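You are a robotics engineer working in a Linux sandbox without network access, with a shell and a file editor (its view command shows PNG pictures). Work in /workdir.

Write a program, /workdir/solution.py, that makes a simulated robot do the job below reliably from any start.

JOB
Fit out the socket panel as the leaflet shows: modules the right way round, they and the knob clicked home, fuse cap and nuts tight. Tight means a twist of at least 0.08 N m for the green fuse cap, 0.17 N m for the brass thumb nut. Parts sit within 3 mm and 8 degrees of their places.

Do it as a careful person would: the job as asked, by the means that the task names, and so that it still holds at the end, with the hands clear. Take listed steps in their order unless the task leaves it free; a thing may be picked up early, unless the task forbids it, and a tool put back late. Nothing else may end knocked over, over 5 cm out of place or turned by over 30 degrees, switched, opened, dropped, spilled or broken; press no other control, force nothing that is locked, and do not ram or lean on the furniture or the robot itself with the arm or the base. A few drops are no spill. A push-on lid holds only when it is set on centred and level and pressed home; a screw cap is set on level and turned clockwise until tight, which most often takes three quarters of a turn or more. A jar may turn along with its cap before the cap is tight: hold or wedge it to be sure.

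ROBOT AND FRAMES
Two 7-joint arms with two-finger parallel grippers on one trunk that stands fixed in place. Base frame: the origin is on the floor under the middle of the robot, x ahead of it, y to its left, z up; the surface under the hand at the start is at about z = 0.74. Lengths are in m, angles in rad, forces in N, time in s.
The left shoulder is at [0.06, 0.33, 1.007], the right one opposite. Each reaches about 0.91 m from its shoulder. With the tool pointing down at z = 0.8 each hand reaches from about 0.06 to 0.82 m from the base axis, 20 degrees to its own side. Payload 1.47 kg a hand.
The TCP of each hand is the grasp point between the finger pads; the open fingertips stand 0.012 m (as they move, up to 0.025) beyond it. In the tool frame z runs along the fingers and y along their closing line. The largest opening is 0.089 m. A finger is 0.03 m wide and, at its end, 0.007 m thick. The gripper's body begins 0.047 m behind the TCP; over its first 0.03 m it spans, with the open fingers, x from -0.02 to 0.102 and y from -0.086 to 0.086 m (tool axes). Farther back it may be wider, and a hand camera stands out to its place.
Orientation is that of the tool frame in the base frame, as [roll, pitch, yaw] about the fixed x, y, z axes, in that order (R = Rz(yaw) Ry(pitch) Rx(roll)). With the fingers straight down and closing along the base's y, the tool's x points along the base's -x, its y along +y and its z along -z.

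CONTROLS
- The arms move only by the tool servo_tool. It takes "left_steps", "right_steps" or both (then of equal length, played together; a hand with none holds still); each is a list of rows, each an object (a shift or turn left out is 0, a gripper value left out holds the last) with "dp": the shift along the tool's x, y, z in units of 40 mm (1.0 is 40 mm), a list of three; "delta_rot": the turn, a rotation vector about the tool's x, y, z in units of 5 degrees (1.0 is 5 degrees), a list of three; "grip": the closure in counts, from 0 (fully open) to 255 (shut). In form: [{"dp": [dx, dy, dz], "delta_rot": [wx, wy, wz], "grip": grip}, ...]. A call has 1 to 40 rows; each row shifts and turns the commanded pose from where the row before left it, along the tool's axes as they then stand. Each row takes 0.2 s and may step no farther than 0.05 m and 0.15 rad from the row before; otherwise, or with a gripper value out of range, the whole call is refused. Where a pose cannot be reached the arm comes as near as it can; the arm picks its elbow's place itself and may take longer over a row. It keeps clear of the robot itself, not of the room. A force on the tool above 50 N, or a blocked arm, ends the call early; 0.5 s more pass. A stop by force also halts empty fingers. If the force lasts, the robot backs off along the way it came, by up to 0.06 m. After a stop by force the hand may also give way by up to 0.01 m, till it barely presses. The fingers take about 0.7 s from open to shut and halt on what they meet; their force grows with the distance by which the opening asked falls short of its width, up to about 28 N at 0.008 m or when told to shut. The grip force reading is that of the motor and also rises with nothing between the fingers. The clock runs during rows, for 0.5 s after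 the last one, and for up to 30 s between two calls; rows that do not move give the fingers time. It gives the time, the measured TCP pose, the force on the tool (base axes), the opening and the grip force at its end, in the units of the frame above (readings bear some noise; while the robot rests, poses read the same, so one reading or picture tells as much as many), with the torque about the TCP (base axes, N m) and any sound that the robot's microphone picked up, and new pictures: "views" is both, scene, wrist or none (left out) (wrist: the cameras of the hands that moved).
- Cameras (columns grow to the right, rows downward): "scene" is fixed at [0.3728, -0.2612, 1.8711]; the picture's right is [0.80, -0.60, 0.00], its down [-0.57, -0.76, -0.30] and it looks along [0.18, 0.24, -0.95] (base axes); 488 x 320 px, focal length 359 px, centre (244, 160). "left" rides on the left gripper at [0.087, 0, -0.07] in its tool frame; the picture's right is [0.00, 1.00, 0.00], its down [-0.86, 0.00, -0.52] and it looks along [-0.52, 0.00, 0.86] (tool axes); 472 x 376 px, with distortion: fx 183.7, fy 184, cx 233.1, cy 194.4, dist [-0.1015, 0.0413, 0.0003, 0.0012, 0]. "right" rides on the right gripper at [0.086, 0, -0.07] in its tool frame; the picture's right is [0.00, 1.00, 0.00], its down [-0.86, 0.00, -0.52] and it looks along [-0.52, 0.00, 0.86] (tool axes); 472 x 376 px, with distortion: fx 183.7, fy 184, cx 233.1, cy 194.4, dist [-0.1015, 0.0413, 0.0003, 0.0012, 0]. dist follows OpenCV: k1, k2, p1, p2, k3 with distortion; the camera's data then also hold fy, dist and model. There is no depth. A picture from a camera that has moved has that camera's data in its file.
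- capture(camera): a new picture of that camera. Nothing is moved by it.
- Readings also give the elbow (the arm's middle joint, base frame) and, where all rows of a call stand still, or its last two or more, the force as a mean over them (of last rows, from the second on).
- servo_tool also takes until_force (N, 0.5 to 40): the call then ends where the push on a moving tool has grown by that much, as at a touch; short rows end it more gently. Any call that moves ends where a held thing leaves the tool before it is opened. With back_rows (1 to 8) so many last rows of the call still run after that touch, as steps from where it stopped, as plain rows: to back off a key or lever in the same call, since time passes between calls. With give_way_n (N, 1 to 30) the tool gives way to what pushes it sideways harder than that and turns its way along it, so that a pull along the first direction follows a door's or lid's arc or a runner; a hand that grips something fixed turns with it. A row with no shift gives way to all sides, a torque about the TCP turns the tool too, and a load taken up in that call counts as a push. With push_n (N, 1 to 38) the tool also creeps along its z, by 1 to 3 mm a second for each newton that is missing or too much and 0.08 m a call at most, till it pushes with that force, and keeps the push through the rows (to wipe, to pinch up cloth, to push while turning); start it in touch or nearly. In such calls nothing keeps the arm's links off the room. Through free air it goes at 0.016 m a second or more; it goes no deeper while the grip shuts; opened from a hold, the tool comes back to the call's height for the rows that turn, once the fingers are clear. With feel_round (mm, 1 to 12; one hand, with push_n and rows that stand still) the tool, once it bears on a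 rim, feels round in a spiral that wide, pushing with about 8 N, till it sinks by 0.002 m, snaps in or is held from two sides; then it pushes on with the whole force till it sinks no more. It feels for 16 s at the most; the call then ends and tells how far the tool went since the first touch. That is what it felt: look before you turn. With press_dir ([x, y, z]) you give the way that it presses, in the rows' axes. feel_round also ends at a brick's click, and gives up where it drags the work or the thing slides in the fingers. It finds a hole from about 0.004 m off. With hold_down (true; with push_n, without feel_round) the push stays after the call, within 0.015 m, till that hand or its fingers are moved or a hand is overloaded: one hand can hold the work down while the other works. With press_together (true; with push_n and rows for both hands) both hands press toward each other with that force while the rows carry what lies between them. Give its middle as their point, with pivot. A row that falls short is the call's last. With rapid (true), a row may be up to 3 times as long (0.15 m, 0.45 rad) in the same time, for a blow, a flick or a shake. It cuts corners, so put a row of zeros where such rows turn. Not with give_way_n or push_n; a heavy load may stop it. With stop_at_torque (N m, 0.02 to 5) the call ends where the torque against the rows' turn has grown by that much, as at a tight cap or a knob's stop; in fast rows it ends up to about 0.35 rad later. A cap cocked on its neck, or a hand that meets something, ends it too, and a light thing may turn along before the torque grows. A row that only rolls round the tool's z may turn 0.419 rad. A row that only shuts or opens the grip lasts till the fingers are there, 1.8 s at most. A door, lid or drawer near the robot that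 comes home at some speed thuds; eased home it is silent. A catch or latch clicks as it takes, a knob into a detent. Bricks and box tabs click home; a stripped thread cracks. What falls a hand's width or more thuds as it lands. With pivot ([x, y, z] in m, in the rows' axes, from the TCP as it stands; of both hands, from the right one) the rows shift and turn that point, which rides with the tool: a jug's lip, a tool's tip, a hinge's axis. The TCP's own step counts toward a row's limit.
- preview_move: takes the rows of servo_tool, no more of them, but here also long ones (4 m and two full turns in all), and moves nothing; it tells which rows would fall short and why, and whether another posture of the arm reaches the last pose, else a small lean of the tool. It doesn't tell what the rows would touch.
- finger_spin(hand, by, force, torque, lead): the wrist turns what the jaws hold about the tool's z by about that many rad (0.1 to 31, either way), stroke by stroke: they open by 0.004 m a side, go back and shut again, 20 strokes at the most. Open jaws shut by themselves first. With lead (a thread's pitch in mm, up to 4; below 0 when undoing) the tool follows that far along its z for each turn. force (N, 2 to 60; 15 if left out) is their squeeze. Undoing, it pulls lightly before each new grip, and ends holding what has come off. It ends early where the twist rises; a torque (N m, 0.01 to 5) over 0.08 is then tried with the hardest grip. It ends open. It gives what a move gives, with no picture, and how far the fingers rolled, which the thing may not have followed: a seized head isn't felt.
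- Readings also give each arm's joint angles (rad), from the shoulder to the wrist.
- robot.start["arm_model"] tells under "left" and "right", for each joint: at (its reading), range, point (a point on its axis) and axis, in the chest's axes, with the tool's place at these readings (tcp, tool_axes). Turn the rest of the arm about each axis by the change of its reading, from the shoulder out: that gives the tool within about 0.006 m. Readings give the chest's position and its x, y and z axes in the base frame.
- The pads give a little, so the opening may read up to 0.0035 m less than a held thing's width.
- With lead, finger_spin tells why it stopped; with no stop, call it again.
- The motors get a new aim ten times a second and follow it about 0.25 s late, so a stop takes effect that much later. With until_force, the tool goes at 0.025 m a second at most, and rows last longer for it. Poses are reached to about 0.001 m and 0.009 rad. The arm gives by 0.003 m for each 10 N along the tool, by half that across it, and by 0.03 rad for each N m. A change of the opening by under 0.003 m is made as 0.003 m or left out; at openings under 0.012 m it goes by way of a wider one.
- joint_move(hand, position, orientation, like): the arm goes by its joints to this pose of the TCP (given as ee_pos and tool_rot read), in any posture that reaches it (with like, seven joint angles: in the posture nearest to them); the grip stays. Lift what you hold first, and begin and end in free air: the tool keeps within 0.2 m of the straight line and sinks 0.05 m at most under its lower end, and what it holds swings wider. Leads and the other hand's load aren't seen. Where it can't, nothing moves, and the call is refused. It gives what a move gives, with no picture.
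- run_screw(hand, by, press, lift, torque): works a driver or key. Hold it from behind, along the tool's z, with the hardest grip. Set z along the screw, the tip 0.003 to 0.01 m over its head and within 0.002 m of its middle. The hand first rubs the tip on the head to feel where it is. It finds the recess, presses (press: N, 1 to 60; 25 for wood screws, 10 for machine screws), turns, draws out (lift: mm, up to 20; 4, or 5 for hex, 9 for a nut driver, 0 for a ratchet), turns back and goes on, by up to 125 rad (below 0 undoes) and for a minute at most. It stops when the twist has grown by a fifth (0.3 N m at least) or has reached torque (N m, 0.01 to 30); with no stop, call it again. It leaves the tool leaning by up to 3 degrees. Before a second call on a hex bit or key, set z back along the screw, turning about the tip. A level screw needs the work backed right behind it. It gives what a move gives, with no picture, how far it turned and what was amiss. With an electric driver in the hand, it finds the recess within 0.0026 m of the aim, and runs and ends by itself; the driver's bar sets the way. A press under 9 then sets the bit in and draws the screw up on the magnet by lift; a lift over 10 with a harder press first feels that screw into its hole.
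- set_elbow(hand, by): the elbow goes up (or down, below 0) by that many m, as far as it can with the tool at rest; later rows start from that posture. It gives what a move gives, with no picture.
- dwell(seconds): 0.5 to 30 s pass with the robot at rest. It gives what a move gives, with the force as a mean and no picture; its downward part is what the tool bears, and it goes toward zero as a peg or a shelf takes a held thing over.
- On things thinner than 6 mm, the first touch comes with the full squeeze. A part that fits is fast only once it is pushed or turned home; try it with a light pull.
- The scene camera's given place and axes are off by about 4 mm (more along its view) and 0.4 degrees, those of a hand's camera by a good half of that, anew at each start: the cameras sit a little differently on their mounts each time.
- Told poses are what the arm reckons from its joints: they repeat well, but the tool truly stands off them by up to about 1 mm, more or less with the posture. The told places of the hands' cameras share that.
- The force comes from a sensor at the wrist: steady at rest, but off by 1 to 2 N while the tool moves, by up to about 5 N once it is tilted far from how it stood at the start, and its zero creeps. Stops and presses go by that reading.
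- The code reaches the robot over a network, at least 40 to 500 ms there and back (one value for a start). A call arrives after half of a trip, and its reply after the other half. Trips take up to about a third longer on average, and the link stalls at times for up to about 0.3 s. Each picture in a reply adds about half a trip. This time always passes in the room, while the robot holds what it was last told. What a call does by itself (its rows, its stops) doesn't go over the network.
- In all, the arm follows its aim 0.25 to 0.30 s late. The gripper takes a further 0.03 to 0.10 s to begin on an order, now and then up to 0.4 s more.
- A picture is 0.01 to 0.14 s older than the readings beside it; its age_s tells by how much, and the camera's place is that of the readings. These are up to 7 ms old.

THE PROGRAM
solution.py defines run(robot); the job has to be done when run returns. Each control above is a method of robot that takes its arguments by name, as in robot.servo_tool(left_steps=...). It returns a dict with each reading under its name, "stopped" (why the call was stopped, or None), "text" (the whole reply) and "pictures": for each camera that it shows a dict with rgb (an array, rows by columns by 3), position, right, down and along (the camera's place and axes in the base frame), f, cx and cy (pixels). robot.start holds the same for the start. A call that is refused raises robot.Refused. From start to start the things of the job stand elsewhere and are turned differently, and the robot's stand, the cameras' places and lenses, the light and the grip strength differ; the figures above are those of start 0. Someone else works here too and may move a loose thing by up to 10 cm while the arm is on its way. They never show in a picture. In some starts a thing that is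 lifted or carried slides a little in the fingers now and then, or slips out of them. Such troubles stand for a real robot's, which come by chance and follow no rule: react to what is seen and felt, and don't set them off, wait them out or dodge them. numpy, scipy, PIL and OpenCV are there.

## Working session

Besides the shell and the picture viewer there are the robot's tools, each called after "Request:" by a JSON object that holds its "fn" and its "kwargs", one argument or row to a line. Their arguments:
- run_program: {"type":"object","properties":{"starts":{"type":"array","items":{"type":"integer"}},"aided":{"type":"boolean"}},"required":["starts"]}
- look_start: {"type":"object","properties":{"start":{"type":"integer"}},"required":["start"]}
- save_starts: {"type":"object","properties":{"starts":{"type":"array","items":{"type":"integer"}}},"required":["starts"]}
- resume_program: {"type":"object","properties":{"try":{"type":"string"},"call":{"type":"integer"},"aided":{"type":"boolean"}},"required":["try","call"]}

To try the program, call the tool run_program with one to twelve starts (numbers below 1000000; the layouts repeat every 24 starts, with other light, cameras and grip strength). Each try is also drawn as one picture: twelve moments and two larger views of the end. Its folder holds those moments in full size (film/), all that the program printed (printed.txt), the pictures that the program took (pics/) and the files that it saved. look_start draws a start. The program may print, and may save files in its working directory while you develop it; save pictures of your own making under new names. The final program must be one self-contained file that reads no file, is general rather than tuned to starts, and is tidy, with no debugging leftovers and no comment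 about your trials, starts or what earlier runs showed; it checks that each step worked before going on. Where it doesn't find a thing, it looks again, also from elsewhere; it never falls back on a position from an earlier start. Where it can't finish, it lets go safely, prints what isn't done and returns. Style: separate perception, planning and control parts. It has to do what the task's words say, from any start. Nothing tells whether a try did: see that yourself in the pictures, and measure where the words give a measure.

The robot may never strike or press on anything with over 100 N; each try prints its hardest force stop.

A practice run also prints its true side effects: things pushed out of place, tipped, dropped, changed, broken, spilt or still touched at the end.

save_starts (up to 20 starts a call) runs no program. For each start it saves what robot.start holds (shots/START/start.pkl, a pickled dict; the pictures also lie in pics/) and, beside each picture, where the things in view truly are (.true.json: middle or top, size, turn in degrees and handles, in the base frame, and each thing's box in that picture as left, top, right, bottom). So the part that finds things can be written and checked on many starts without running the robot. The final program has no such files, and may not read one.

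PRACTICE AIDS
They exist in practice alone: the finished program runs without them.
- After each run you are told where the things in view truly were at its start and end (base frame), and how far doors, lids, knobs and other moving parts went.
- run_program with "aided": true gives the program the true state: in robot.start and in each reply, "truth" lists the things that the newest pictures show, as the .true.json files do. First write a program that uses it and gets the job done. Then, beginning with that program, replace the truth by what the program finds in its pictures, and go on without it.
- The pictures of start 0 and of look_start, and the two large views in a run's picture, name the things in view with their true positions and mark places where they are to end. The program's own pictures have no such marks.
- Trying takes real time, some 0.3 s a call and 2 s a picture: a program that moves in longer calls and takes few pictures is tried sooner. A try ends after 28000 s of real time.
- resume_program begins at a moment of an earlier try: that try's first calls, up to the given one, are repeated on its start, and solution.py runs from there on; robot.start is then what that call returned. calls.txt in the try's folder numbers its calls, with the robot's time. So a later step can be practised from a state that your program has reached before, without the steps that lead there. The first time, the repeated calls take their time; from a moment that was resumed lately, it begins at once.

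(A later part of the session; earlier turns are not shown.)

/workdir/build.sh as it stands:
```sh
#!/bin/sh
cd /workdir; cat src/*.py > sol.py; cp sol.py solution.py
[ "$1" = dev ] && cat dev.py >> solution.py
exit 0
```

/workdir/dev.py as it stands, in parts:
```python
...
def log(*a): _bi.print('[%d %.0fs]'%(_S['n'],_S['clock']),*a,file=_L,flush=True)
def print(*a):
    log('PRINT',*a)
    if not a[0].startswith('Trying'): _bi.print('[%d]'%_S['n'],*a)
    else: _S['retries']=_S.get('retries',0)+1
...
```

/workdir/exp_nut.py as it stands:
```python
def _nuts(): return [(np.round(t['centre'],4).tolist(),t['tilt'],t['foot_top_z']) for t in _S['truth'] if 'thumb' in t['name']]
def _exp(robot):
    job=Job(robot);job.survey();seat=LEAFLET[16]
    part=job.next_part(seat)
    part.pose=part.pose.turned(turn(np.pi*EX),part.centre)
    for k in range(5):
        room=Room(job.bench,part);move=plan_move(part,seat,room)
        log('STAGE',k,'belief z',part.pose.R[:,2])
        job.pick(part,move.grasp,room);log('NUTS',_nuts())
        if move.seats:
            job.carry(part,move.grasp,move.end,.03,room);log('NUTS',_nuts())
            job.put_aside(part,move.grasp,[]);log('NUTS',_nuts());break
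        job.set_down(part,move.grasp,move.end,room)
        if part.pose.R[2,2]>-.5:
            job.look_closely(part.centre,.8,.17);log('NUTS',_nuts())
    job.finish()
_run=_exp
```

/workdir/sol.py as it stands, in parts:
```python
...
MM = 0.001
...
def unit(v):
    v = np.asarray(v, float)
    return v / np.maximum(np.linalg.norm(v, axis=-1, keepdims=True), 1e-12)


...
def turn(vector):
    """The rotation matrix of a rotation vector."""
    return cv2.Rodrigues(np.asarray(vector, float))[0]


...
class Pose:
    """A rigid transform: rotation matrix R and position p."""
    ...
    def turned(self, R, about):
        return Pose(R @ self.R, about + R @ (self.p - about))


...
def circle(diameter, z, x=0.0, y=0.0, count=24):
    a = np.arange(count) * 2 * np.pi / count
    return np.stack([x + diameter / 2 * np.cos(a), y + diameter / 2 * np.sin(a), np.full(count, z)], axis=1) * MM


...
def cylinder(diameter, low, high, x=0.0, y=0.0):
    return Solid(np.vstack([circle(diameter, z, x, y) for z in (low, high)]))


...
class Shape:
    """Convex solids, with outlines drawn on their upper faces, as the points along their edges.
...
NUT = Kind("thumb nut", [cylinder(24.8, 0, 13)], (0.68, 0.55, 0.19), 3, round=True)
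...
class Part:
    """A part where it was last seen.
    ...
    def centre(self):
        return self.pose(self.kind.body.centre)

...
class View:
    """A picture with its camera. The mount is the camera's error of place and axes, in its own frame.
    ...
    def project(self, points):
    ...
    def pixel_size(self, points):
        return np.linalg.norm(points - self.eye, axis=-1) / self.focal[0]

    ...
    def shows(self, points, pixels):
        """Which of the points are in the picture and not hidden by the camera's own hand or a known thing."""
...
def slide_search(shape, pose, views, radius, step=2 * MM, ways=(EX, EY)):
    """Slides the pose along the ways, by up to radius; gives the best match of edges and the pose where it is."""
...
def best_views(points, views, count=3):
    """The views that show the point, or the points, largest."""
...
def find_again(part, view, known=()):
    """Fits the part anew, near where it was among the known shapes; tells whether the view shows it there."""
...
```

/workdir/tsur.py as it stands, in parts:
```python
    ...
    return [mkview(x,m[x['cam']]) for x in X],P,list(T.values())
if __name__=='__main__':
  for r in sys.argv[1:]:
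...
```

Request:
{"fn": "run_program", "kwargs": {
  "starts": [91,107,105,50,16,19],
  "aided": true
}}

```text
start 91: the program ran to its end; ended at 141 s after 74 calls; force stops 0; side effects: none; picture: runs/037_start91/film.png
truly, at the start (base frame, m): white cartridge fuse middle [0.783, 0.287, 0.76], turned 94.0 degrees; narrow cover plate middle [0.721, 0.039, 0.756], turned -90.0 degrees; wide cover plate middle [0.801, 0.039, 0.756], turned -90.0 degrees; white socket module middle [0.445, -0.224, 0.756], turned -97.0 degrees; white socket module middle [0.437, -0.345, 0.756], turned -113.0 degrees; white socket module middle [0.564, -0.274, 0.756], turned -56.0 degrees; grey charger module middle [0.52, -0.445, 0.756], turned 39.0 degrees; blue timer module middle [0.675, -0.227, 0.761], turned -43.0 degrees; white switch module middle [0.514, 0.322, 0.757], turned -76.0 degrees; white switch module middle [0.425, 0.317, 0.751], turned 0.0 degrees; white switch module middle [0.573, 0.306, 0.757], turned -113.0 degrees; white switch module middle [0.569, 0.402, 0.757], turned -115.0 degrees; red switch module middle [0.711, 0.291, 0.757], turned -74.0 degrees; amber pilot light middle [0.641, 0.291, 0.749], turned -147.0 degrees; black timer knob middle [0.682, -0.302, 0.748], turned -136.0 degrees; green fuse cap middle [0.713, 0.36, 0.754], turned 90.0 degrees
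truly, at the end (base frame, m): narrow cover plate middle [0.721, 0.039, 0.756], turned -90.0 degrees; wide cover plate middle [0.801, 0.039, 0.756], turned -90.0 degrees; white socket module middle [0.445, -0.224, 0.756], turned -97.0 degrees; white socket module middle [0.437, -0.345, 0.756], turned -113.0 degrees; white socket module middle [0.564, -0.274, 0.756], turned -56.0 degrees; grey charger module middle [0.52, -0.445, 0.756], turned 39.0 degrees; blue timer module middle [0.675, -0.227, 0.761], turned -43.0 degrees; white switch module middle [0.514, 0.322, 0.757], turned -76.0 degrees; white switch module middle [0.425, 0.317, 0.751], turned 0.0 degrees; white switch module middle [0.573, 0.306, 0.757], turned -113.0 degrees; white switch module middle [0.569, 0.402, 0.757], turned -115.0 degrees; red switch module middle [0.711, 0.291, 0.757], turned -74.0 degrees; amber pilot light middle [0.641, 0.291, 0.749], turned -147.0 degrees; black timer knob middle [0.682, -0.302, 0.748], turned -136.0 degrees; green fuse cap middle [0.713, 0.36, 0.754], turned 90.0 degrees; brass thumb nut middle [0.782, -0.214, 0.746], turned 104.0 degrees
[74] Traceback (most recent call last):
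  File "solution.py", line 2449, in run
    try: _run(_Robot(robot))
         ~~~~^^^^^^^^^^^^^^^
  File "solution.py", line 2460, in _exp
    job.pick(part,move.grasp,room);log('NUTS',_nuts())
    ~~~~~~~~^^^^^^^^^^^^^^^^^^^^^^
  File "solution.py", line 2079, in pick
    goal = self.approach(part, grasp, room)
  File "solution.py", line 2061, in approach
    self.confirm(part.stand or part, arm.look())
    ~~~~~~~~~~~~^^^^^^^^^^^^^^^^^^^^^^^^^^^^^^^^
  File "solution.py", line 2049, in confirm
    raise Mishap(f"the {part.kind.name} has been moved")
<run_path>.Mishap: the thumb nut has been moved

done 0 calls 74 views 20 clock 141.1 real 217 elbow y -0.4159 retries None

start 107: the program ran to its end; ended at 98 s after 42 calls; force stops 0; side effects: none; picture: runs/037_start107/film.png
truly, at the start (base frame, m): narrow cover plate middle [0.7, 0.02, 0.756], turned -90.0 degrees; wide cover plate middle [0.78, 0.02, 0.756], turned -90.0 degrees; white socket module middle [0.461, -0.267, 0.756], turned -107.0 degrees; white socket module middle [0.426, -0.341, 0.756], turned -132.0 degrees; white socket module middle [0.574, -0.268, 0.756], turned -40.0 degrees; grey charger module middle [0.631, -0.36, 0.756], turned -103.0 degrees; blue timer module middle [0.675, -0.27, 0.761], turned -87.0 degrees; white switch module middle [0.433, 0.241, 0.757], turned -55.0 degrees; white switch module middle [0.38, 0.359, 0.757], turned -94.0 degrees; white switch module middle [0.544, 0.27, 0.751], turned -173.0 degrees; white switch module middle [0.592, 0.379, 0.751], turned 174.0 degrees; red switch module middle [0.673, 0.275, 0.751], turned -107.0 degrees; amber pilot light middle [0.39, 0.04, 0.749], turned 143.0 degrees; black timer knob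 middle [0.761, -0.352, 0.748], turned 5.0 degrees; green fuse cap middle [0.726, 0.452, 0.754], turned 178.0 degrees; brass thumb nut middle [0.685, -0.216, 0.746], turned -176.0 degrees
truly, at the end (base frame, m): 
[42] y", line 2120, in set_down
    self.carry(part, grasp, end, 0.03, room)
    ~~~~~~~~~~^^^^^^^^^^^^^^^^^^^^^^^^^^^^^^
  File "solution.py", line 2103, in carry
    self.travel(arm, end.shifted(height * EZ) * grasp.hold, room, load=grasp.hold.inverse()(part.kind.skin))
    ~~~~~~~~~~~^^^^^^^^^^^^^^^^^^^^^^^^^^^^^^^^^^^^^^^^^^^^^^^^^^^^^^^^^^^^^^^^^^^^^^^^^^^^^^^^^^^^^^^^^^^^^
  File "solution.py", line 1924, in travel
    self.route(arm, goal, room, opening, load)
    ~~~~~~~~~~^^^^^^^^^^^^^^^^^^^^^^^^^^^^^^^^
  File "solution.py", line 1934, in route
    arm.rise(rise)
    ~~~~~~~~^^^^^^
  File "solution.py", line 1790, in rise
    self.move(self.aim.shifted(by * EZ), step=0.02)
    ~~~~~~~~~^^^^^^^^^^^^^^^^^^^^^^^^^^^^^^^^^^^^^^
  File "solution.py", line 1787, in move
    raise self._stop()
<run_path>.Mishap: the right arm was stopped in row 1 (right hand): the held thing left the tool

done 0 calls 42 views 15 clock 97.8 real 189 elbow y -0.3381 retries None

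start 105: the program ran to its end; ended at 99 s after 42 calls; force stops 0; side effects: none; picture: runs/037_start105/film.png
truly, at the start (base frame, m): narrow cover plate middle [0.709, -0.046, 0.756], turned -89.0 degrees; wide cover plate middle [0.789, -0.044, 0.756], turned -89.0 degrees; white socket module middle [0.539, -0.33, 0.756], turned -100.0 degrees; white socket module middle [0.469, -0.368, 0.756], turned 41.0 degrees; white socket module middle [0.611, -0.315, 0.756], turned -74.0 degrees; grey charger module middle [0.622, -0.413, 0.756], turned 36.0 degrees; blue timer module middle [0.679, -0.323, 0.761], turned -80.0 degrees; white switch module middle [0.434, 0.234, 0.757], turned -96.0 degrees; white switch module middle [0.472, 0.342, 0.757], turned -103.0 degrees; white switch module middle [0.612, 0.199, 0.751], turned 162.0 degrees; white switch module middle [0.483, 0.279, 0.757], turned -103.0 degrees; red switch module middle [0.573, 0.247, 0.757], turned -85.0 degrees; amber pilot light middle [0.442, 0.073, 0.749], turned -37.0 degrees; black timer knob middle [0.781, -0.426, 0.748], turned -10.0 degrees; green fuse cap middle [0.715, 0.398, 0.754], turned 44.0 degrees; brass thumb nut middle [0.751, -0.288, 0.746], turned 89.0 degrees
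truly, at the end (base frame, m): narrow cover plate middle [0.709, -0.046, 0.756], turned -89.0 degrees; wide cover plate middle [0.789, -0.044, 0.756], turned -89.0 degrees; white socket module middle [0.539, -0.33, 0.756], turned -100.0 degrees; white socket module middle [0.469, -0.368, 0.756], turned 41.0 degrees; white socket module middle [0.611, -0.315, 0.756], turned -74.0 degrees; grey charger module middle [0.622, -0.413, 0.756], turned 36.0 degrees; blue timer module middle [0.679, -0.323, 0.761], turned -80.0 degrees; white switch module middle [0.434, 0.234, 0.757], turned -96.0 degrees; white switch module middle [0.472, 0.342, 0.757], turned -103.0 degrees; white switch module middle [0.612, 0.199, 0.751], turned 162.0 degrees; white switch module middle [0.483, 0.279, 0.757], turned -103.0 degrees; red switch module middle [0.573, 0.247, 0.757], turned -85.0 degrees; amber pilot light middle [0.442, 0.073, 0.749], turned -37.0 degrees; green fuse cap middle [0.715, 0.398, 0.754], turned 44.0 degrees; brass thumb nut middle [0.751, -0.288, 0.746], turned 89.0 degrees; brass thumb nut middle [0.855, -0.306, 0.746], turned 86.0 degrees
[42] y", line 2120, in set_down
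    self.carry(part, grasp, end, 0.03, room)
    ~~~~~~~~~~^^^^^^^^^^^^^^^^^^^^^^^^^^^^^^
  File "solution.py", line 2103, in carry
    self.travel(arm, end.shifted(height * EZ) * grasp.hold, room, load=grasp.hold.inverse()(part.kind.skin))
    ~~~~~~~~~~~^^^^^^^^^^^^^^^^^^^^^^^^^^^^^^^^^^^^^^^^^^^^^^^^^^^^^^^^^^^^^^^^^^^^^^^^^^^^^^^^^^^^^^^^^^^^^
  File "solution.py", line 1924, in travel
    self.route(arm, goal, room, opening, load)
    ~~~~~~~~~~^^^^^^^^^^^^^^^^^^^^^^^^^^^^^^^^
  File "solution.py", line 1934, in route
    arm.rise(rise)
    ~~~~~~~~^^^^^^
  File "solution.py", line 1790, in rise
    self.move(self.aim.shifted(by * EZ), step=0.02)
    ~~~~~~~~~^^^^^^^^^^^^^^^^^^^^^^^^^^^^^^^^^^^^^^
  File "solution.py", line 1787, in move
    raise self._stop()
<run_path>.Mishap: the right arm was stopped in row 1 (right hand): the held thing left the tool

done 0 calls 42 views 15 clock 99.3 real 183 elbow y -0.3581 retries None

start 50: the program ran to its end; ended at 141 s after 70 calls; force stops 0; side effects: none; picture: runs/037_start50/film.png
truly, at the start (base frame, m): white cartridge fuse middle [0.715, 0.233, 0.76], turned 111.0 degrees; narrow cover plate middle [0.7, -0.08, 0.756], turned -90.0 degrees; wide cover plate middle [0.78, -0.08, 0.756], turned -90.0 degrees; white socket module middle [0.412, -0.363, 0.756], turned -85.0 degrees; white socket module middle [0.511, -0.346, 0.756], turned -93.0 degrees; white socket module middle [0.602, -0.387, 0.756], turned -57.0 degrees; grey charger module middle [0.604, -0.492, 0.756], turned 145.0 degrees; blue timer module middle [0.671, -0.395, 0.761], turned -95.0 degrees; white switch module middle [0.466, 0.2, 0.757], turned -127.0 degrees; white switch module middle [0.48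, 0.306, 0.751], turned 81.0 degrees; white switch module middle [0.537, 0.192, 0.751], turned 48.0 degrees; white switch module middle [0.683, 0.297, 0.751], turned 69.0 degrees; red switch module middle [0.642, 0.195, 0.751], turned 48.0 degrees; amber pilot light middle [0.42, 0.302, 0.749], turned -114.0 degrees; black timer knob middle [0.725, -0.496, 0.748], turned -1.0 degrees; green fuse cap middle [0.86, 0.179, 0.754], turned -61.0 degrees
truly, at the end (base frame, m): narrow cover plate middle [0.7, -0.08, 0.756], turned -90.0 degrees; wide cover plate middle [0.78, -0.08, 0.756], turned -90.0 degrees; white socket module middle [0.412, -0.363, 0.756], turned -85.0 degrees; white socket module middle [0.511, -0.346, 0.756], turned -93.0 degrees; white socket module middle [0.602, -0.387, 0.756], turned -57.0 degrees; grey charger module middle [0.604, -0.492, 0.756], turned 145.0 degrees; blue timer module middle [0.671, -0.395, 0.761], turned -95.0 degrees; white switch module middle [0.466, 0.2, 0.757], turned -127.0 degrees; white switch module middle [0.48, 0.306, 0.751], turned 81.0 degrees; white switch module middle [0.537, 0.192, 0.751], turned 48.0 degrees; white switch module middle [0.683, 0.297, 0.751], turned 69.0 degrees; red switch module middle [0.642, 0.195, 0.751], turned 48.0 degrees; amber pilot light middle [0.42, 0.302, 0.749], turned -114.0 degrees; black timer knob middle [0.725, -0.496, 0.748], turned -1.0 degrees; green fuse cap middle [0.86, 0.179, 0.754], turned -61.0 degrees; brass thumb nut middle [0.336, -0.003, 0.753], turned 16.0 degrees
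[70] Traceback (most recent call last):
  File "solution.py", line 2449, in run
    try: _run(_Robot(robot))
         ~~~~^^^^^^^^^^^^^^^
  File "solution.py", line 2460, in _exp
    job.pick(part,move.grasp,room);log('NUTS',_nuts())
    ~~~~~~~~^^^^^^^^^^^^^^^^^^^^^^
  File "solution.py", line 2079, in pick
    goal = self.approach(part, grasp, room)
  File "solution.py", line 2061, in approach
    self.confirm(part.stand or part, arm.look())
    ~~~~~~~~~~~~^^^^^^^^^^^^^^^^^^^^^^^^^^^^^^^^
  File "solution.py", line 2049, in confirm
    raise Mishap(f"the {part.kind.name} has been moved")
<run_path>.Mishap: the thumb nut has been moved

done 0 calls 70 views 20 clock 140.8 real 231 elbow y -0.464 retries None

start 16: the program ran to its end; ended at 119 s after 47 calls; force stops 0; side effects: none; picture: runs/037_start16/film.png
truly, at the start (base frame, m): white cartridge fuse middle [0.738, 0.206, 0.76], turned 80.0 degrees; narrow cover plate middle [0.695, -0.043, 0.756], turned -92.0 degrees; wide cover plate middle [0.775, -0.045, 0.756], turned -92.0 degrees; white socket module middle [0.465, -0.406, 0.756], turned -88.0 degrees; white socket module middle [0.42, -0.336, 0.756], turned -89.0 degrees; white socket module middle [0.537, -0.377, 0.756], turned -80.0 degrees; grey charger module middle [0.612, -0.45, 0.756], turned 108.0 degrees; blue timer module middle [0.677, -0.289, 0.761], turned -99.0 degrees; white switch module middle [0.397, 0.169, 0.757], turned -113.0 degrees; white switch module middle [0.521, 0.337, 0.751], turned -71.0 degrees; white switch module middle [0.487, 0.184, 0.751], turned 24.0 degrees; white switch module middle [0.525, 0.248, 0.757], turned -89.0 degrees; red switch module middle [0.673, 0.21, 0.757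], turned -72.0 degrees; amber pilot light middle [0.874, 0.296, 0.749], turned -54.0 degrees; black timer knob middle [0.593, -0.537, 0.748], turned -110.0 degrees; green fuse cap middle [0.736, 0.301, 0.754], turned 72.0 degrees
truly, at the end (base frame, m): white cartridge fuse middle [0.738, 0.206, 0.76], turned 80.0 degrees; narrow cover plate middle [0.695, -0.043, 0.756], turned -92.0 degrees; wide cover plate middle [0.775, -0.045, 0.756], turned -92.0 degrees; white socket module middle [0.465, -0.406, 0.756], turned -88.0 degrees; white socket module middle [0.42, -0.336, 0.756], turned -89.0 degrees; white socket module middle [0.537, -0.377, 0.756], turned -80.0 degrees; grey charger module middle [0.612, -0.45, 0.756], turned 108.0 degrees; blue timer module middle [0.677, -0.289, 0.761], turned -99.0 degrees; white switch module middle [0.397, 0.169, 0.757], turned -113.0 degrees; white switch module middle [0.521, 0.337, 0.751], turned -71.0 degrees; white switch module middle [0.487, 0.184, 0.751], turned 24.0 degrees; white switch module middle [0.525, 0.248, 0.757], turned -89.0 degrees; red switch module middle [0.673, 0.21, 0.757], turned -72.0 degrees; amber pilot light middle [0.874, 0.296, 0.749], turned -54.0 degrees; black timer knob middle [0.593, -0.537, 0.748], turned -110.0 degrees; green fuse cap middle [0.736, 0.301, 0.754], turned 72.0 degrees
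[47] tion.py", line 2464, in _exp
    job.set_down(part,move.grasp,move.end,room)
    ~~~~~~~~~~~~^^^^^^^^^^^^^^^^^^^^^^^^^^^^^^^
  File "solution.py", line 2120, in set_down
    self.carry(part, grasp, end, 0.03, room)
    ~~~~~~~~~~^^^^^^^^^^^^^^^^^^^^^^^^^^^^^^
  File "solution.py", line 2103, in carry
    self.travel(arm, end.shifted(height * EZ) * grasp.hold, room, load=grasp.hold.inverse()(part.kind.skin))
    ~~~~~~~~~~~^^^^^^^^^^^^^^^^^^^^^^^^^^^^^^^^^^^^^^^^^^^^^^^^^^^^^^^^^^^^^^^^^^^^^^^^^^^^^^^^^^^^^^^^^^^^^
  File "solution.py", line 1924, in travel
    self.route(arm, goal, room, opening, load)
    ~~~~~~~~~~^^^^^^^^^^^^^^^^^^^^^^^^^^^^^^^^
  File "solution.py", line 1938, in route
    arm.swing(pose, joints)
    ~~~~~~~~~^^^^^^^^^^^^^^
  File "solution.py", line 1815, in swing
    raise stop
<run_path>.Mishap: the right arm was stopped (right hand): the held thing left the tool

done 0 calls 47 views 15 clock 118.4 real 195 elbow y -0.3951 retries None

start 19: the program ran to its end; ended at 237 s after 115 calls; force stops 0; side effects: none; picture: runs/037_start19/film.png
truly, at the start (base frame, m): narrow cover plate middle [0.721, 0.039, 0.756], turned -90.0 degrees; wide cover plate middle [0.801, 0.039, 0.756], turned -90.0 degrees; white socket module middle [0.445, -0.224, 0.756], turned -97.0 degrees; white socket module middle [0.437, -0.345, 0.756], turned -113.0 degrees; white socket module middle [0.564, -0.274, 0.756], turned -56.0 degrees; grey charger module middle [0.52, -0.445, 0.756], turned 39.0 degrees; blue timer module middle [0.675, -0.227, 0.761], turned -43.0 degrees; white switch module middle [0.514, 0.322, 0.757], turned -76.0 degrees; white switch module middle [0.425, 0.317, 0.751], turned 0.0 degrees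; white switch module middle [0.573, 0.306, 0.757], turned -113.0 degrees; white switch module middle [0.569, 0.402, 0.757], turned -115.0 degrees; red switch module middle [0.711, 0.291, 0.757], turned -74.0 degrees; amber pilot light middle [0.641, 0.291, 0.749], turned -147.0 degrees; black timer knob middle [0.682, -0.302, 0.748], turned -136.0 degrees; green fuse cap middle [0.713, 0.36, 0.754], turned 90.0 degrees; brass thumb nut middle [0.782, -0.214, 0.746], turned 104.0 degrees
truly, at the end (base frame, m): narrow cover plate middle [0.721, 0.039, 0.756], turned -90.0 degrees; wide cover plate middle [0.801, 0.039, 0.756], turned -90.0 degrees; white socket module middle [0.445, -0.224, 0.756], turned -97.0 degrees; white socket module middle [0.437, -0.345, 0.756], turned -113.0 degrees; white socket module middle [0.564, -0.274, 0.756], turned -56.0 degrees; grey charger module middle [0.52, -0.445, 0.756], turned 39.0 degrees; blue timer module middle [0.675, -0.227, 0.761], turned -43.0 degrees; white switch module middle [0.514, 0.322, 0.757], turned -76.0 degrees; white switch module middle [0.425, 0.317, 0.751], turned 0.0 degrees; white switch module middle [0.573, 0.306, 0.757], turned -113.0 degrees; white switch module middle [0.569, 0.402, 0.757], turned -115.0 degrees; red switch module middle [0.711, 0.291, 0.757], turned -74.0 degrees; amber pilot light middle [0.641, 0.291, 0.749], turned -147.0 degrees; black timer knob middle [0.682, -0.302, 0.748], turned -136.0 degrees; green fuse cap middle [0.713, 0.36, 0.754], turned 90.0 degrees; brass thumb nut middle [0.782, -0.214, 0.746], turned 104.0 degrees
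[115] Traceback (most recent call last):
  File "solution.py", line 2449, in run
    try: _run(_Robot(robot))
         ~~~~^^^^^^^^^^^^^^^
  File "solution.py", line 2460, in _exp
    job.pick(part,move.grasp,room);log('NUTS',_nuts())
    ~~~~~~~~^^^^^^^^^^^^^^^^^^^^^^
  File "solution.py", line 2079, in pick
    goal = self.approach(part, grasp, room)
  File "solution.py", line 2061, in approach
    self.confirm(part.stand or part, arm.look())
    ~~~~~~~~~~~~^^^^^^^^^^^^^^^^^^^^^^^^^^^^^^^^
  File "solution.py", line 2046, in confirm
    self.miss(part)
    ~~~~~~~~~^^^^^^
  File "solution.py", line 2022, in miss
    raise Mishap(f"the {part.kind.name} is not where it was")
<run_path>.Mishap: the thumb nut is not where it was

done 0 calls 115 views 28 clock 236.3 real 310 elbow y -0.3671 retries None
```

```bash
cd /workdir && for s in 91 50 19; do echo == $s; grep -h "STAGE\|PLAN\|NUTS\|AGAIN\|HELD\|SEARCHED" runs/037_start$s/log.txt | cut -c1-210; done; for s in 107 105 16; do echo == $s; grep -A14 "PLAN" runs/037_start$s/log.txt | grep "PLAN\|servo" | tail -5| cut -c1-170; done
```

```text
== 91
[34 54s] PLAN right (645.5 -366.0 770.2 tw-60 ln-18) w25/39  -> (349.3 -22.9 766.6 tw105 ln72) relay 2.73
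[34 54s] STAGE 0 belief z [-0. -0. -1.]
[37 87s] AGAIN True 0.63/0.80 d[-0.1 -0.   0. ] r[0.0, 0.0, 6.16] 
[41 92s] NUTS []
[57 112s] HELD 0.43 tool d [-0.7 -0.2  0. ] r [-0. -0.  0.] TRUE-err [-0.2  0.2 -0.3] yaw -164.0 tilt 90 foot 0.768
[71 134s] NUTS [([0.782, -0.214, 0.746], 0, [0.74, 0.753]), ([0.334, -0.003, 0.753], 90, [0.735, 0.77])]
[71 134s] PLAN left (338.0 18.7 770.2 tw105 ln-18) w25/39  -> (347.7 17.2 765.3 tw255 ln72) relay 1.54
[71 134s] STAGE 1 belief z [-0.3  1.  -0. ]
[74 141s] AGAIN True 0.64/0.74 d[-7.8 -7.2  0. ] r[0.0, 0.0, 0.64] 
    job.pick(part,move.grasp,room);log('NUTS',_nuts())
== 50
[34 55s] PLAN right (707.4 -332.6 770.2 tw-90 ln-18) w25/39  -> (348.8 -22.9 766.6 tw105 ln72) relay 2.75
[34 55s] STAGE 0 belief z [-0. -0. -1.]
[37 89s] AGAIN True 0.68/0.92 d[-0.2 -0.   0. ] r[0.0, 0.0, 0.24] TRUE-err [ 0.2 -0.4  0.5] yaw 96.0 tilt 0 foot 0.74
[41 94s] NUTS [([0.707, -0.318, 0.776], 0, [0.769, 0.783])]
[56 113s] HELD 0.42 tool d [-0.3 -0.2 -0. ] r [-0. -0.  0.] TRUE-err [-0.4 -0.4 -0.1] yaw 17.0 tilt 90 foot 0.769
[67 134s] NUTS [([0.336, -0.003, 0.753], 90, [0.735, 0.77]), ([0.74, -0.453, 0.746], 0, [0.74, 0.753])]
[67 134s] PLAN left (338.5 17.4 770.2 tw105 ln-18) w25/39  -> (347.3 17.2 765.3 tw255 ln72) relay 1.54
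[67 134s] STAGE 1 belief z [-0.3  1.   0. ]
[70 141s] AGAIN True 0.60/0.76 d[-6.2 -4.1  0. ] r[0.0, 0.0, 0.76] TRUE-err [ 1.  -1.8 -0.6] yaw 16.0 tilt 90 foot 0.735
    job.pick(part,move.grasp,room);log('NUTS',_nuts())
== 19
[34 62s] PLAN right (642.5 -366.1 770.2 tw-61 ln-18) w25/39  -> (348.2 -22.9 766.6 tw105 ln72) relay 2.74
[34 62s] STAGE 0 belief z [ 0. -0. -1.]
[37 97s] AGAIN True 0.62/0.85 d[1.4 0.8 0. ] r[0.0, 0.0, -0.07] 
[41 103s] NUTS [([0.782, -0.214, 0.746], 0, [0.74, 0.753])]
[57 126s] HELD 0.42 tool d [-0.6 -0.   0. ] r [-0. -0.  0.] 
[70 153s] NUTS [([0.782, -0.214, 0.746], 0, [0.74, 0.753])]
[70 153s] PLAN left (337.2 18.3 770.2 tw105 ln-18) w25/39  -> (346.6 17.2 765.3 tw255 ln72) relay 1.56
[70 153s] STAGE 1 belief z [-0.3  1.   0. ]
[74 162s] AGAIN True 0.64/0.76 d[ 0.2 -3.3  0. ] r[0.0, 0.0, 0.62] 
[78 169s] NUTS [([0.782, -0.214, 0.746], 0, [0.74, 0.753])]
[88 184s] HELD 0.57 tool d [-0.1  0.2 -0. ] r [0. 0. 0.] 
[101 208s] NUTS [([0.782, -0.214, 0.746], 0, [0.74, 0.753]), ([0.342, 0.0, 0.746], 180, [0.74, 0.753]), ([0.87, -0.273, 0.746], 0, [0.74, 0.753]), ([0.71, -0.431, 0.746], 0, [0.74, 0.753])]
[101 208s] PLAN right (342.5 -0.1 768.3 tw45 ln-0) w25/39  -> (528.8 -169.3 806.3 tw15 ln0) SEATS 0.01
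[101 208s] STAGE 2 belief z [0. 0. 1.]
[105 215s] AGAIN False 0.11/0.00 d[0. 0. 0.] r[0.0, 0.0, 0.0] TRUE-err [-0.5 -8.1 -0.5] yaw 54.0 tilt 180 foot 0.74
[115 236s] SEARCHED thumb nut  [('0.62', '', array([ 707.6, -431.2,  746.5]), 'TRUE-err [-2.4 -0.2  0.5] yaw 129.0 tilt 0 foot 0.74'), ('0.55', '', array([ 780.2, -214.3,  746.5]), 'TRUE-err [-1.8 -0.3  0.5] ya
    job.pick(part,move.grasp,room);log('NUTS',_nuts())
== 107
[38 92s]     servo r 2  p [ 685.  -201.2  785.9] F [-0.5  0.   0.3] w38.9 q [ 17  50   0  74 -19  63 -62] 
[39 94s]     servo r 5 {'until_force': 5} p [ 685.8 -202.4  770.5] F [-0.1 -0.2  0.1] w38.9 q [ 17  51  -1  74 -19  62 -62] 
[40 95s]     servo r 1  p [ 685.7 -202.2  770.3] F [-0.3 -0.1  0.3] w24.7 q [ 17  51  -1  74 -19  62 -62] 
[41 96s]     servo r 2  p [ 685.9 -202.   800.3] F [-0.5 -0.1 -0.5] w24.7 q [ 17  48   0  74 -19  65 -63] 
[42 98s]     servo r 1  p [ 685.4 -201.7  819. ] F [-0.3  0.  -0.2] w0.0 q [ 17  47   0  73 -19  67 -63] ['stopped in row 1 (right hand): the held thing left the tool']
== 105
[38 94s]     servo r 2  p [ 749.7 -301.8  786.5] F [0.3 0.3 0.3] w38.9 q [-3 58  0 61 20 64 79] 
[39 96s]     servo r 5 {'until_force': 5} p [ 750.3 -301.8  770. ] F [-0.2  0.2 -0.2] w38.9 q [-3 59  0 60 21 62 79] 
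[40 97s]     servo r 1  p [ 750.7 -302.1  770.5] F [0.9 0.  0.5] w24.8 q [-3 59  0 60 20 63 78] 
[41 98s]     servo r 2  p [ 750.1 -301.7  800.6] F [ 0.3  0.4 -0.2] w17.3 q [-3 57  0 60 20 65 79] 
[42 99s]     servo r 2  p [ 750.1 -301.6  800.1] F [ 0.   0.2 -0.3] w0.0 q [-3 57  0 60 20 65 79] ['stopped in row 1 (right hand): the held thing left the tool']
== 16
[38 103s]     servo r 3  p [ 763.9 -339.9  786.2] F [-0.1 -0.1  0. ] w38.9 q [-7 63  2 52 17 67 81] 
[39 105s]     servo r 5 {'until_force': 5} p [ 764.4 -340.4  770.3] F [-0.2 -0.4 -0.1] w38.9 q [-7 64  2 51 17 66 81] 
[40 107s]     servo r 1  p [ 764.5 -340.5  770.5] F [0.3 0.  0.5] w24.4 q [-7 64  2 51 17 66 81] 
[41 108s]     servo r 2  p [ 764.3 -339.8  799.8] F [-0.3 -0.3 -0.3] w24.4 q [-7 62  2 51 17 69 81] 
[42 110s]     servo r 1  p [ 763.5 -339.6  815.5] F [-0.3 -0.4 -0.4] w24.4 q [-7 60  2 51 17 70 82] 
```

```bash
cd /workdir && cat > t42.py <<'EOF'
import sys,pickle,glob,cv2,numpy as np
from sol import *
def load(f):
    d=pickle.load(open(f,'rb'));return d,View(d['pic'],d['mount'],Pose(d['R'],d['p']),d['w'])
if __name__=='__main__':
    T=[]
    for a in sys.argv[1:]:
        run,lo,hi=a.split(':')
        for k in range(int(lo),int(hi)+1):
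            try: d,v=load('runs/%s/v%03d.pkl'%(run,k))
            except FileNotFoundError: continue
            N=[t for t in d['truth'] if 'thumb' in t['name']]
            if not N: continue
            t=min(N,key=lambda t:np.linalg.norm(np.array(t['centre'])-d['p']));u,w=v.project(t['centre'])
            im=np.uint8(np.clip(d['pic']['rgb'][...,::-1]*(200/np.percentile(d['pic']['rgb'],70)),0,255))
            r=int(.021/v.pixel_size(np.array(t['centre'])))
            c=cv2.resize(cv2.getRectSubPix(im,(2*r,2*r),(float(u),float(w))),(200,200),interpolation=cv2.INTER_CUBIC)
            cv2.putText(c,'%s v%d t%s'%(run.split('start')[1],k,t['tilt']),(3,14),0,.45,(0,0,255),1);T.append(c)
    while len(T)%9: T.append(T[0]*0)
    cv2.imwrite('v/a.png',np.vstack([np.hstack(T[k:k+9]) for k in range(0,len(T),9)]))
EOF
python3 t42.py 037_start91:14:19 037_start50:14:19 037_start19:14:27
```

```text
(no output)
```

View /workdir/v/a.png

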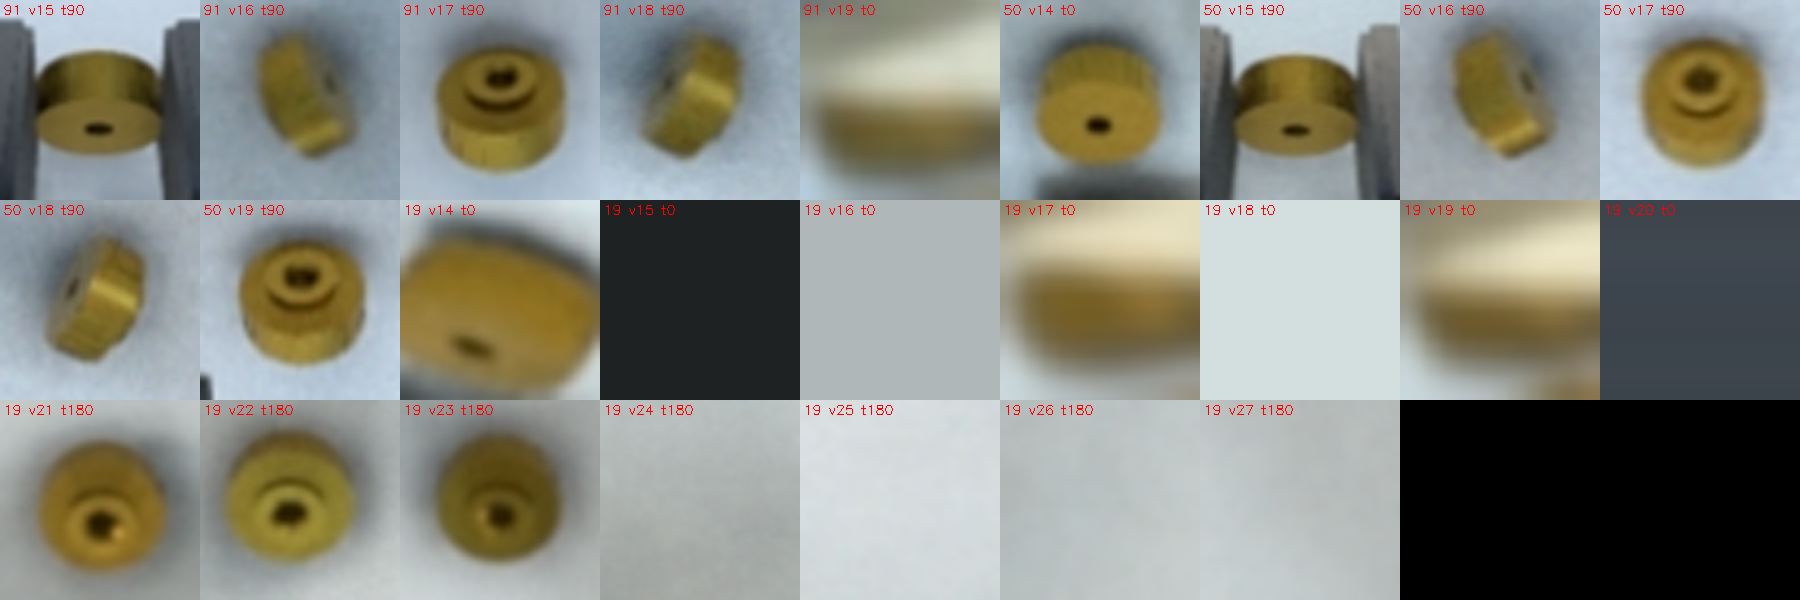

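```bash
cd /workdir
grep -h "HELD" runs/0[23]*/log.txt | grep -c "tilt 180"; cat > t43.py <<'EOF'
import glob,pickle,sys,json,cv2,numpy as np
from sol import *
from t42 import load
COL={d:Shape([cylinder(d,10,13)],spacing=1*MM) for d in (13,14,15)}
def feats(pose,v):
    return [slide_search(s,pose,[v],1.5*MM,.5*MM,pose.R.T[:2])[0] for s in COL.values()]
rows=[]
def add(tag,label,pose,v):
    m=pose((0,0,.013));f=unit(v.eye-m)@pose.R[:,2];P=pose(circle(16,13));px=v.project(P)
    if f>.3 and v.shows(P,px).all(): rows.append((tag,label,f,v.pixel_size(m)*1000,*feats(pose,v)))
for run in sorted(glob.glob('runs/03[027]_*')):
    for f in sorted(glob.glob(run+'/v*.pkl')):
        d=pickle.load(open(f,'rb'));k=int(f[-7:-4])
        if k<14: 
            e=pickle.load(open(run+'/v014.pkl','rb'));d['loose']=e['loose']
            if d['cam']!=e['cam']: continue
            d['mount']=e['mount']
        elif d['done']<16 and '037' not in run: continue
        v=View(d['pic'],d['mount'],Pose(d['R'],d['p']),d['w'])
        for name,R,p in d['loose']:
            if name!='thumb nut': continue
            part=Part(NUT,Pose(R,p),sure=True)
            if not best_views(part.centre,[v]) or not find_again(part,v): continue
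            pose=part.pose;other=pose.turned(turn(np.pi*pose.R[:,0]),part.centre)
            inv='037' in run and (pose.R[2,2]<.9 or part.centre[0]<.4)
            add(f[5:-4],int(inv),pose,v);add(f[5:-4],int(not inv),other,v)
pickle.dump(rows,open('v/nutrows.pkl','wb'))
A=np.array([r[1:] for r in rows]);np.set_printoptions(precision=2,suppress=True,linewidth=160)
print(A[A[:,0]==1]);N=A[A[:,0]==0];w=N[:,2]/N[:,1]
for lo,hi in ((0,1.2),(1.2,1.6),(1.6,2),(2,2.6),(2.6,9)):
    s=N[(w>=lo)&(w<hi)]
    if len(s): print(lo,hi,len(s),np.percentile(s[:,3:],[50,95,100],axis=0).T.ravel())
EOF
./build.sh && time python3 t43.py
```

```text
14
[[1.   0.71 0.9  0.38 0.4  0.4 ]
 [1.   0.76 0.86 0.36 0.39 0.39]
 [1.   0.34 0.88 0.18 0.2  0.21]
 [1.   0.86 0.89 0.37 0.37 0.35]
 [1.   0.87 0.88 0.32 0.33 0.32]
 [1.   0.85 0.89 0.32 0.29 0.28]
 [1.   0.84 1.14 0.33 0.34 0.33]
 [1.   0.75 0.86 0.36 0.39 0.38]
 [1.   0.67 0.9  0.36 0.36 0.34]
 [1.   0.76 0.88 0.32 0.35 0.35]]
0 1.2 164 [0.09 0.17 0.35 0.09 0.18 0.35 0.09 0.19 0.33]
1.2 1.6 89 [0.09 0.13 0.15 0.1  0.14 0.17 0.11 0.16 0.19]
1.6 2 92 [0.09 0.15 0.21 0.1  0.16 0.24 0.11 0.18 0.26]
2 2.6 62 [0.09 0.17 0.22 0.1  0.18 0.24 0.12 0.2  0.27]
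2.6 9 113 [0.21 0.31 0.35 0.22 0.32 0.37 0.22 0.33 0.38]
real	0m14.583s
user	0m13.969s
sys	0m0.529s
```

```bash
cd /workdir && python3 - <<'EOF'
import glob,pickle
for f in sorted(glob.glob('runs/0[23]*/log.txt')):
    seat=''
    for l in open(f):
        if '=====' in l: seat=l.split('=====')[1].split(' real')[0]
        if 'HELD' in l and 'tilt 180' in l: print(f.split('/')[1],l.split(']')[0],seat)
R=pickle.load(open('v/nutrows.pkl','rb'))
for r in R:
    if r[1]==0 and r[3]/r[2]<2.6 and r[5]>.17: print(r[0],*('%.2f'%x for x in r[2:]))
EOF
```

```text
021_start5 [344 597s  FLIP the timer knob at 86 mm in the wide row

021_start5 [650 1087s  FLIP the fuse cap at 142 mm in the wide row

021_start5 [679 1126s  FLIP the fuse cap at 142 mm in the wide row

021_start5 [686 1152s  FLIP the fuse cap at 142 mm in the wide row

021_start5 [693 1177s  FLIP the fuse cap at 142 mm in the wide row

021_start5 [702 1205s  FLIP the fuse cap at 142 mm in the wide row

021_start5 [897 1525s  the thumb nut at -190 mm in the narrow row
022_start16 [253 533s  the socket at -86 mm in the wide row
027_start31 [609 1175s  the thumb nut at -190 mm in the narrow row
029_start32 [706 1092s  the thumb nut at -190 mm in the narrow row
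029_start36 [584 892s  the thumb nut at -190 mm in the narrow row
030_start38 [210 388s  the timer at 86 mm in the wide row
030_start42 [679 1273s  the thumb nut at -190 mm in the narrow row
031_start38 [581 922s  the red switch at 142 mm in the narrow row
030_start37/v076 0.98 0.92 0.23 0.24 0.25
030_start40/v076 0.96 0.90 0.21 0.21 0.20
030_start42/v082 0.83 0.86 0.28 0.27 0.25
030_start43/v065 0.98 0.94 0.27 0.27 0.27
030_start45/v010 0.69 1.69 0.18 0.19 0.21
030_start45/v064 0.57 1.20 0.16 0.17 0.18
030_start45/v070 0.98 0.90 0.23 0.23 0.24
030_start46/v011 0.84 1.63 0.21 0.24 0.26
032_start38/v099 0.83 0.83 0.31 0.30 0.27
032_start50/v010 0.74 1.60 0.18 0.19 0.22
032_start50/v095 0.84 0.84 0.35 0.35 0.33
032_start52/v063 0.94 0.76 0.21 0.21 0.21
032_start63/v073 1.00 0.94 0.17 0.18 0.19
032_start68/v067 0.60 1.33 0.16 0.17 0.18
037_start107/v010 0.76 1.57 0.22 0.24 0.27
037_start107/v014 0.55 1.04 0.20 0.21 0.21
037_start50/v010 0.74 1.60 0.17 0.18 0.21
```

```bash
cd /workdir && for a in "021_start5 897" "027_start31 609" "029_start32 706" "029_start36 584" "030_start42 679"; do set -- $a; echo "== $a"; awk -v n=$2 '{k=substr($1,2)+0} k>=n && k<n+140' runs/$1/log.txt | grep "HELD\|PRINT\|=====\|STROKE.*True" | head -7 | sed 's/tool d.*TRUE-err//' | cut -c1-120; done; for a in "032_start38 99" "032_start50 95"; do set -- $a; echo "== $a"; grep -A200 "view $2 " runs/$1/log.txt | grep "AGAIN\|HELD\|PRINT\|=====\|STROKE.*True" | head -7 | sed 's/ d.*TRUE-err//' | cut -c1-120; done
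python3 - <<'EOF'
import pickle,glob
for run in sorted(glob.glob('runs/02[5-9]*')+glob.glob('runs/03[012]*')):
    bad=set()
    for f in sorted(glob.glob(run+'/v*.pkl')):
        for t in pickle.load(open(f,'rb'))['truth']:
            if 'thumb' in t['name'] and abs(t['centre'][2]-.785)<.004 and t['tilt']>5: bad.add((tuple(t['centre']),t['tilt']))
    if bad: print(run,bad)
EOF
```

```text
== 021_start5 897
[897 1525s] HELD 0.44  [ 2.5  0.7 -0. ] yaw -3.0 tilt 180 foot 0.807
[924 1609s] STROKE 34.60 +3.10 True
[926 1615s] STROKE 37.70 +0.32 True
[928 1617s] ===== the thumb nut at -190 mm in the wide row real 1331
[939 1630s] HELD 0.54  [-0.6 -0.5  0.3] yaw -161.0 tilt 0 foot 0.806
[969 1737s] STROKE 37.73 +1.10 True
[971 1742s] STROKE 38.83 +0.10 True
== 027_start31 609
[609 1175s] HELD 0.37  [2.1 1.  0.3] yaw -79.0 tilt 180 foot 0.806
[638 1278s] STROKE 37.71 +0.11 True
[640 1282s] STROKE 37.82 +0.16 True
[642 1285s] ===== the thumb nut at -190 mm in the wide row real 1147
[660 1314s] HELD 0.68 tool d [ 0.6 -0.4 -0. ] r [-0. -0. -0.] 
[679 1344s] HELD 0.45 tool d [ 0.2 -0.2 -0. ] r [-0. -0.  0.] 
[708 1451s] STROKE 37.73 +1.20 True
== 029_start32 706
[706 1092s] HELD 0.36  [ 2.5  2.2 -0.1] yaw -78.0 tilt 180 foot 0.806
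[735 1184s] STROKE 37.72 +0.09 True
[737 1188s] STROKE 37.82 +0.14 True
[739 1190s] ===== the thumb nut at -190 mm in the wide row real 996
[752 1207s] HELD 0.51 tool d [-0.1 -0.  -0. ] r [-0. -0. -0.] 
[782 1314s] STROKE 37.75 +0.24 True
[784 1318s] STROKE 37.99 +0.27 True
== 029_start36 584
[584 892s] HELD 0.31  [2.4 0.9 0.5] yaw 7.0 tilt 180 foot 0.806
[613 987s] STROKE 37.76 +0.25 True
[615 991s] STROKE 38.01 +0.28 True
[617 994s] ===== the thumb nut at -190 mm in the wide row real 843
[635 1015s] HELD 0.49 tool d [-0.4  0.2  0. ] r [-0. -0.  0.] 
[655 1039s] HELD 0.48 tool d [ 0.2 -0.  -0. ] r [-0. -0. -0.] 
[685 1146s] STROKE 37.73 +0.18 True
== 030_start42 679
[679 1273s] HELD 0.35  [ 2.4  0.2 -0.7] yaw -154.0 tilt 180 foot 0.806
[708 1374s] STROKE 37.74 +0.32 True
[710 1380s] STROKE 38.06 +0.34 True
[712 1383s] ===== the thumb nut at -190 mm in the wide row real 2148
[712 1383s] PRINT Trying again: there is no clear way for the right arm.
[713 1385s] PRINT Trying again: there is no clear way for the right arm.
[734 1422s] HELD 0.61 tool d [ 0.7 -0.3 -0. ] r [-0.  0. -0.] 
== 032_start38 99
[884 1510s] AGAIN True 0.61/0.75 d[ 1.5 -1.2  0. ] r[0.0, 0.0, 0.0] 
[898 1527s] HELD 0.38 tool d [ 0.2 -0.1  0. ] r [ 0.  0. -0.] 
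[927 1619s] STROKE 37.73 +0.13 True
[929 1623s] STROKE 37.87 +0.19 True
[932 1628s] PRINT The panel is fitted out.
== 032_start50 95
[868 1474s] AGAIN True 0.67/0.90 d[ 2.   0.6 -0. ] r[0.0, 0.0, 0.0] 
[883 1492s] HELD 0.40 tool d [-2.4 -0.1 -0. ] r [ 0. -0.  0.] 
[912 1588s] STROKE 37.77 +0.22 True
[914 1592s] STROKE 38.00 +0.24 True
[917 1597s] PRINT The panel is fitted out.
runs/027_start31 {((0.529, -0.17, 0.784), 180)}
runs/029_start32 {((0.529, -0.12, 0.784), 180)}
runs/029_start36 {((0.529, -0.17, 0.784), 180)}
runs/030_start42 {((0.529, -0.17, 0.784), 180)}
```

```bash
cd /workdir
cat runs/035_start90/pics/933_left.json | head -c 420; echo; cat > nuts.py <<'EOF'
# crops of every nut that is held over a stud, one row per run
import glob,sys,json,cv2,numpy as np
rows=[]
for d in sorted(sum((glob.glob('runs/%s_*'%a) for a in sys.argv[1:]),[]),key=lambda d:int(d.split('start')[1])):
    T=[]
    for f in sorted(glob.glob(d+'/pics/*_[lr]*.png'),key=lambda f:int(f.split('/')[-1].split('_')[0])):
        j=json.load(open(f[:-3]+'json'));p=np.array(j['position'])+.125*np.array(j['along'])+.026*np.array(j['down'])
        im=cv2.imread(f);c=im[220:245,221:246].reshape(-1,3)/np.percentile(im[:320].reshape(-1,3),90,axis=0);b,g,r=np.median(c,0)
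        if b<.55*g and .9<r/g<1.5 and .505<p[0]<.62 and p[2]>.8:
            c=np.float32(im[205:261,206:262]);c=np.uint8(np.clip(c*170/np.median(c[18:40,18:40,2]),0,255))
            T.append(cv2.resize(c,(104,104),interpolation=cv2.INTER_CUBIC))
    if not T: continue
    lab=np.zeros((104,60,3),np.uint8);cv2.putText(lab,d.split('start')[1],(2,60),0,.75,(255,255,255),2)
    if len(T)>5: print(d,len(T))
    rows.append(np.hstack([lab]+(T[-5:]+[T[0]*0]*5)[:5]))
while len(rows)%3: rows.append(rows[0]*0)
n=len(rows)//3
cv2.imwrite('v/nuts.png',np.hstack([np.vstack(rows[k*n:k*n+n]) for k in range(3)]))
EOF
python3 nuts.py 033 034 035
```

```text
{"position": [0.6377, 0.1356, 0.9054], "right": [-0.8662, -0.4997, 0.0001], "down": [-0.4273, 0.7408, 0.5183], "along": [-0.2591, 0.4489, -0.8552], "f": 183.7, "cx": 233.1, "cy": 194.4, "fy": 184.0, "dist": [-0.1015, 0.0413, 0.0003, 0.0012, 0], "model": "radial", "age_s": 0.029}
```

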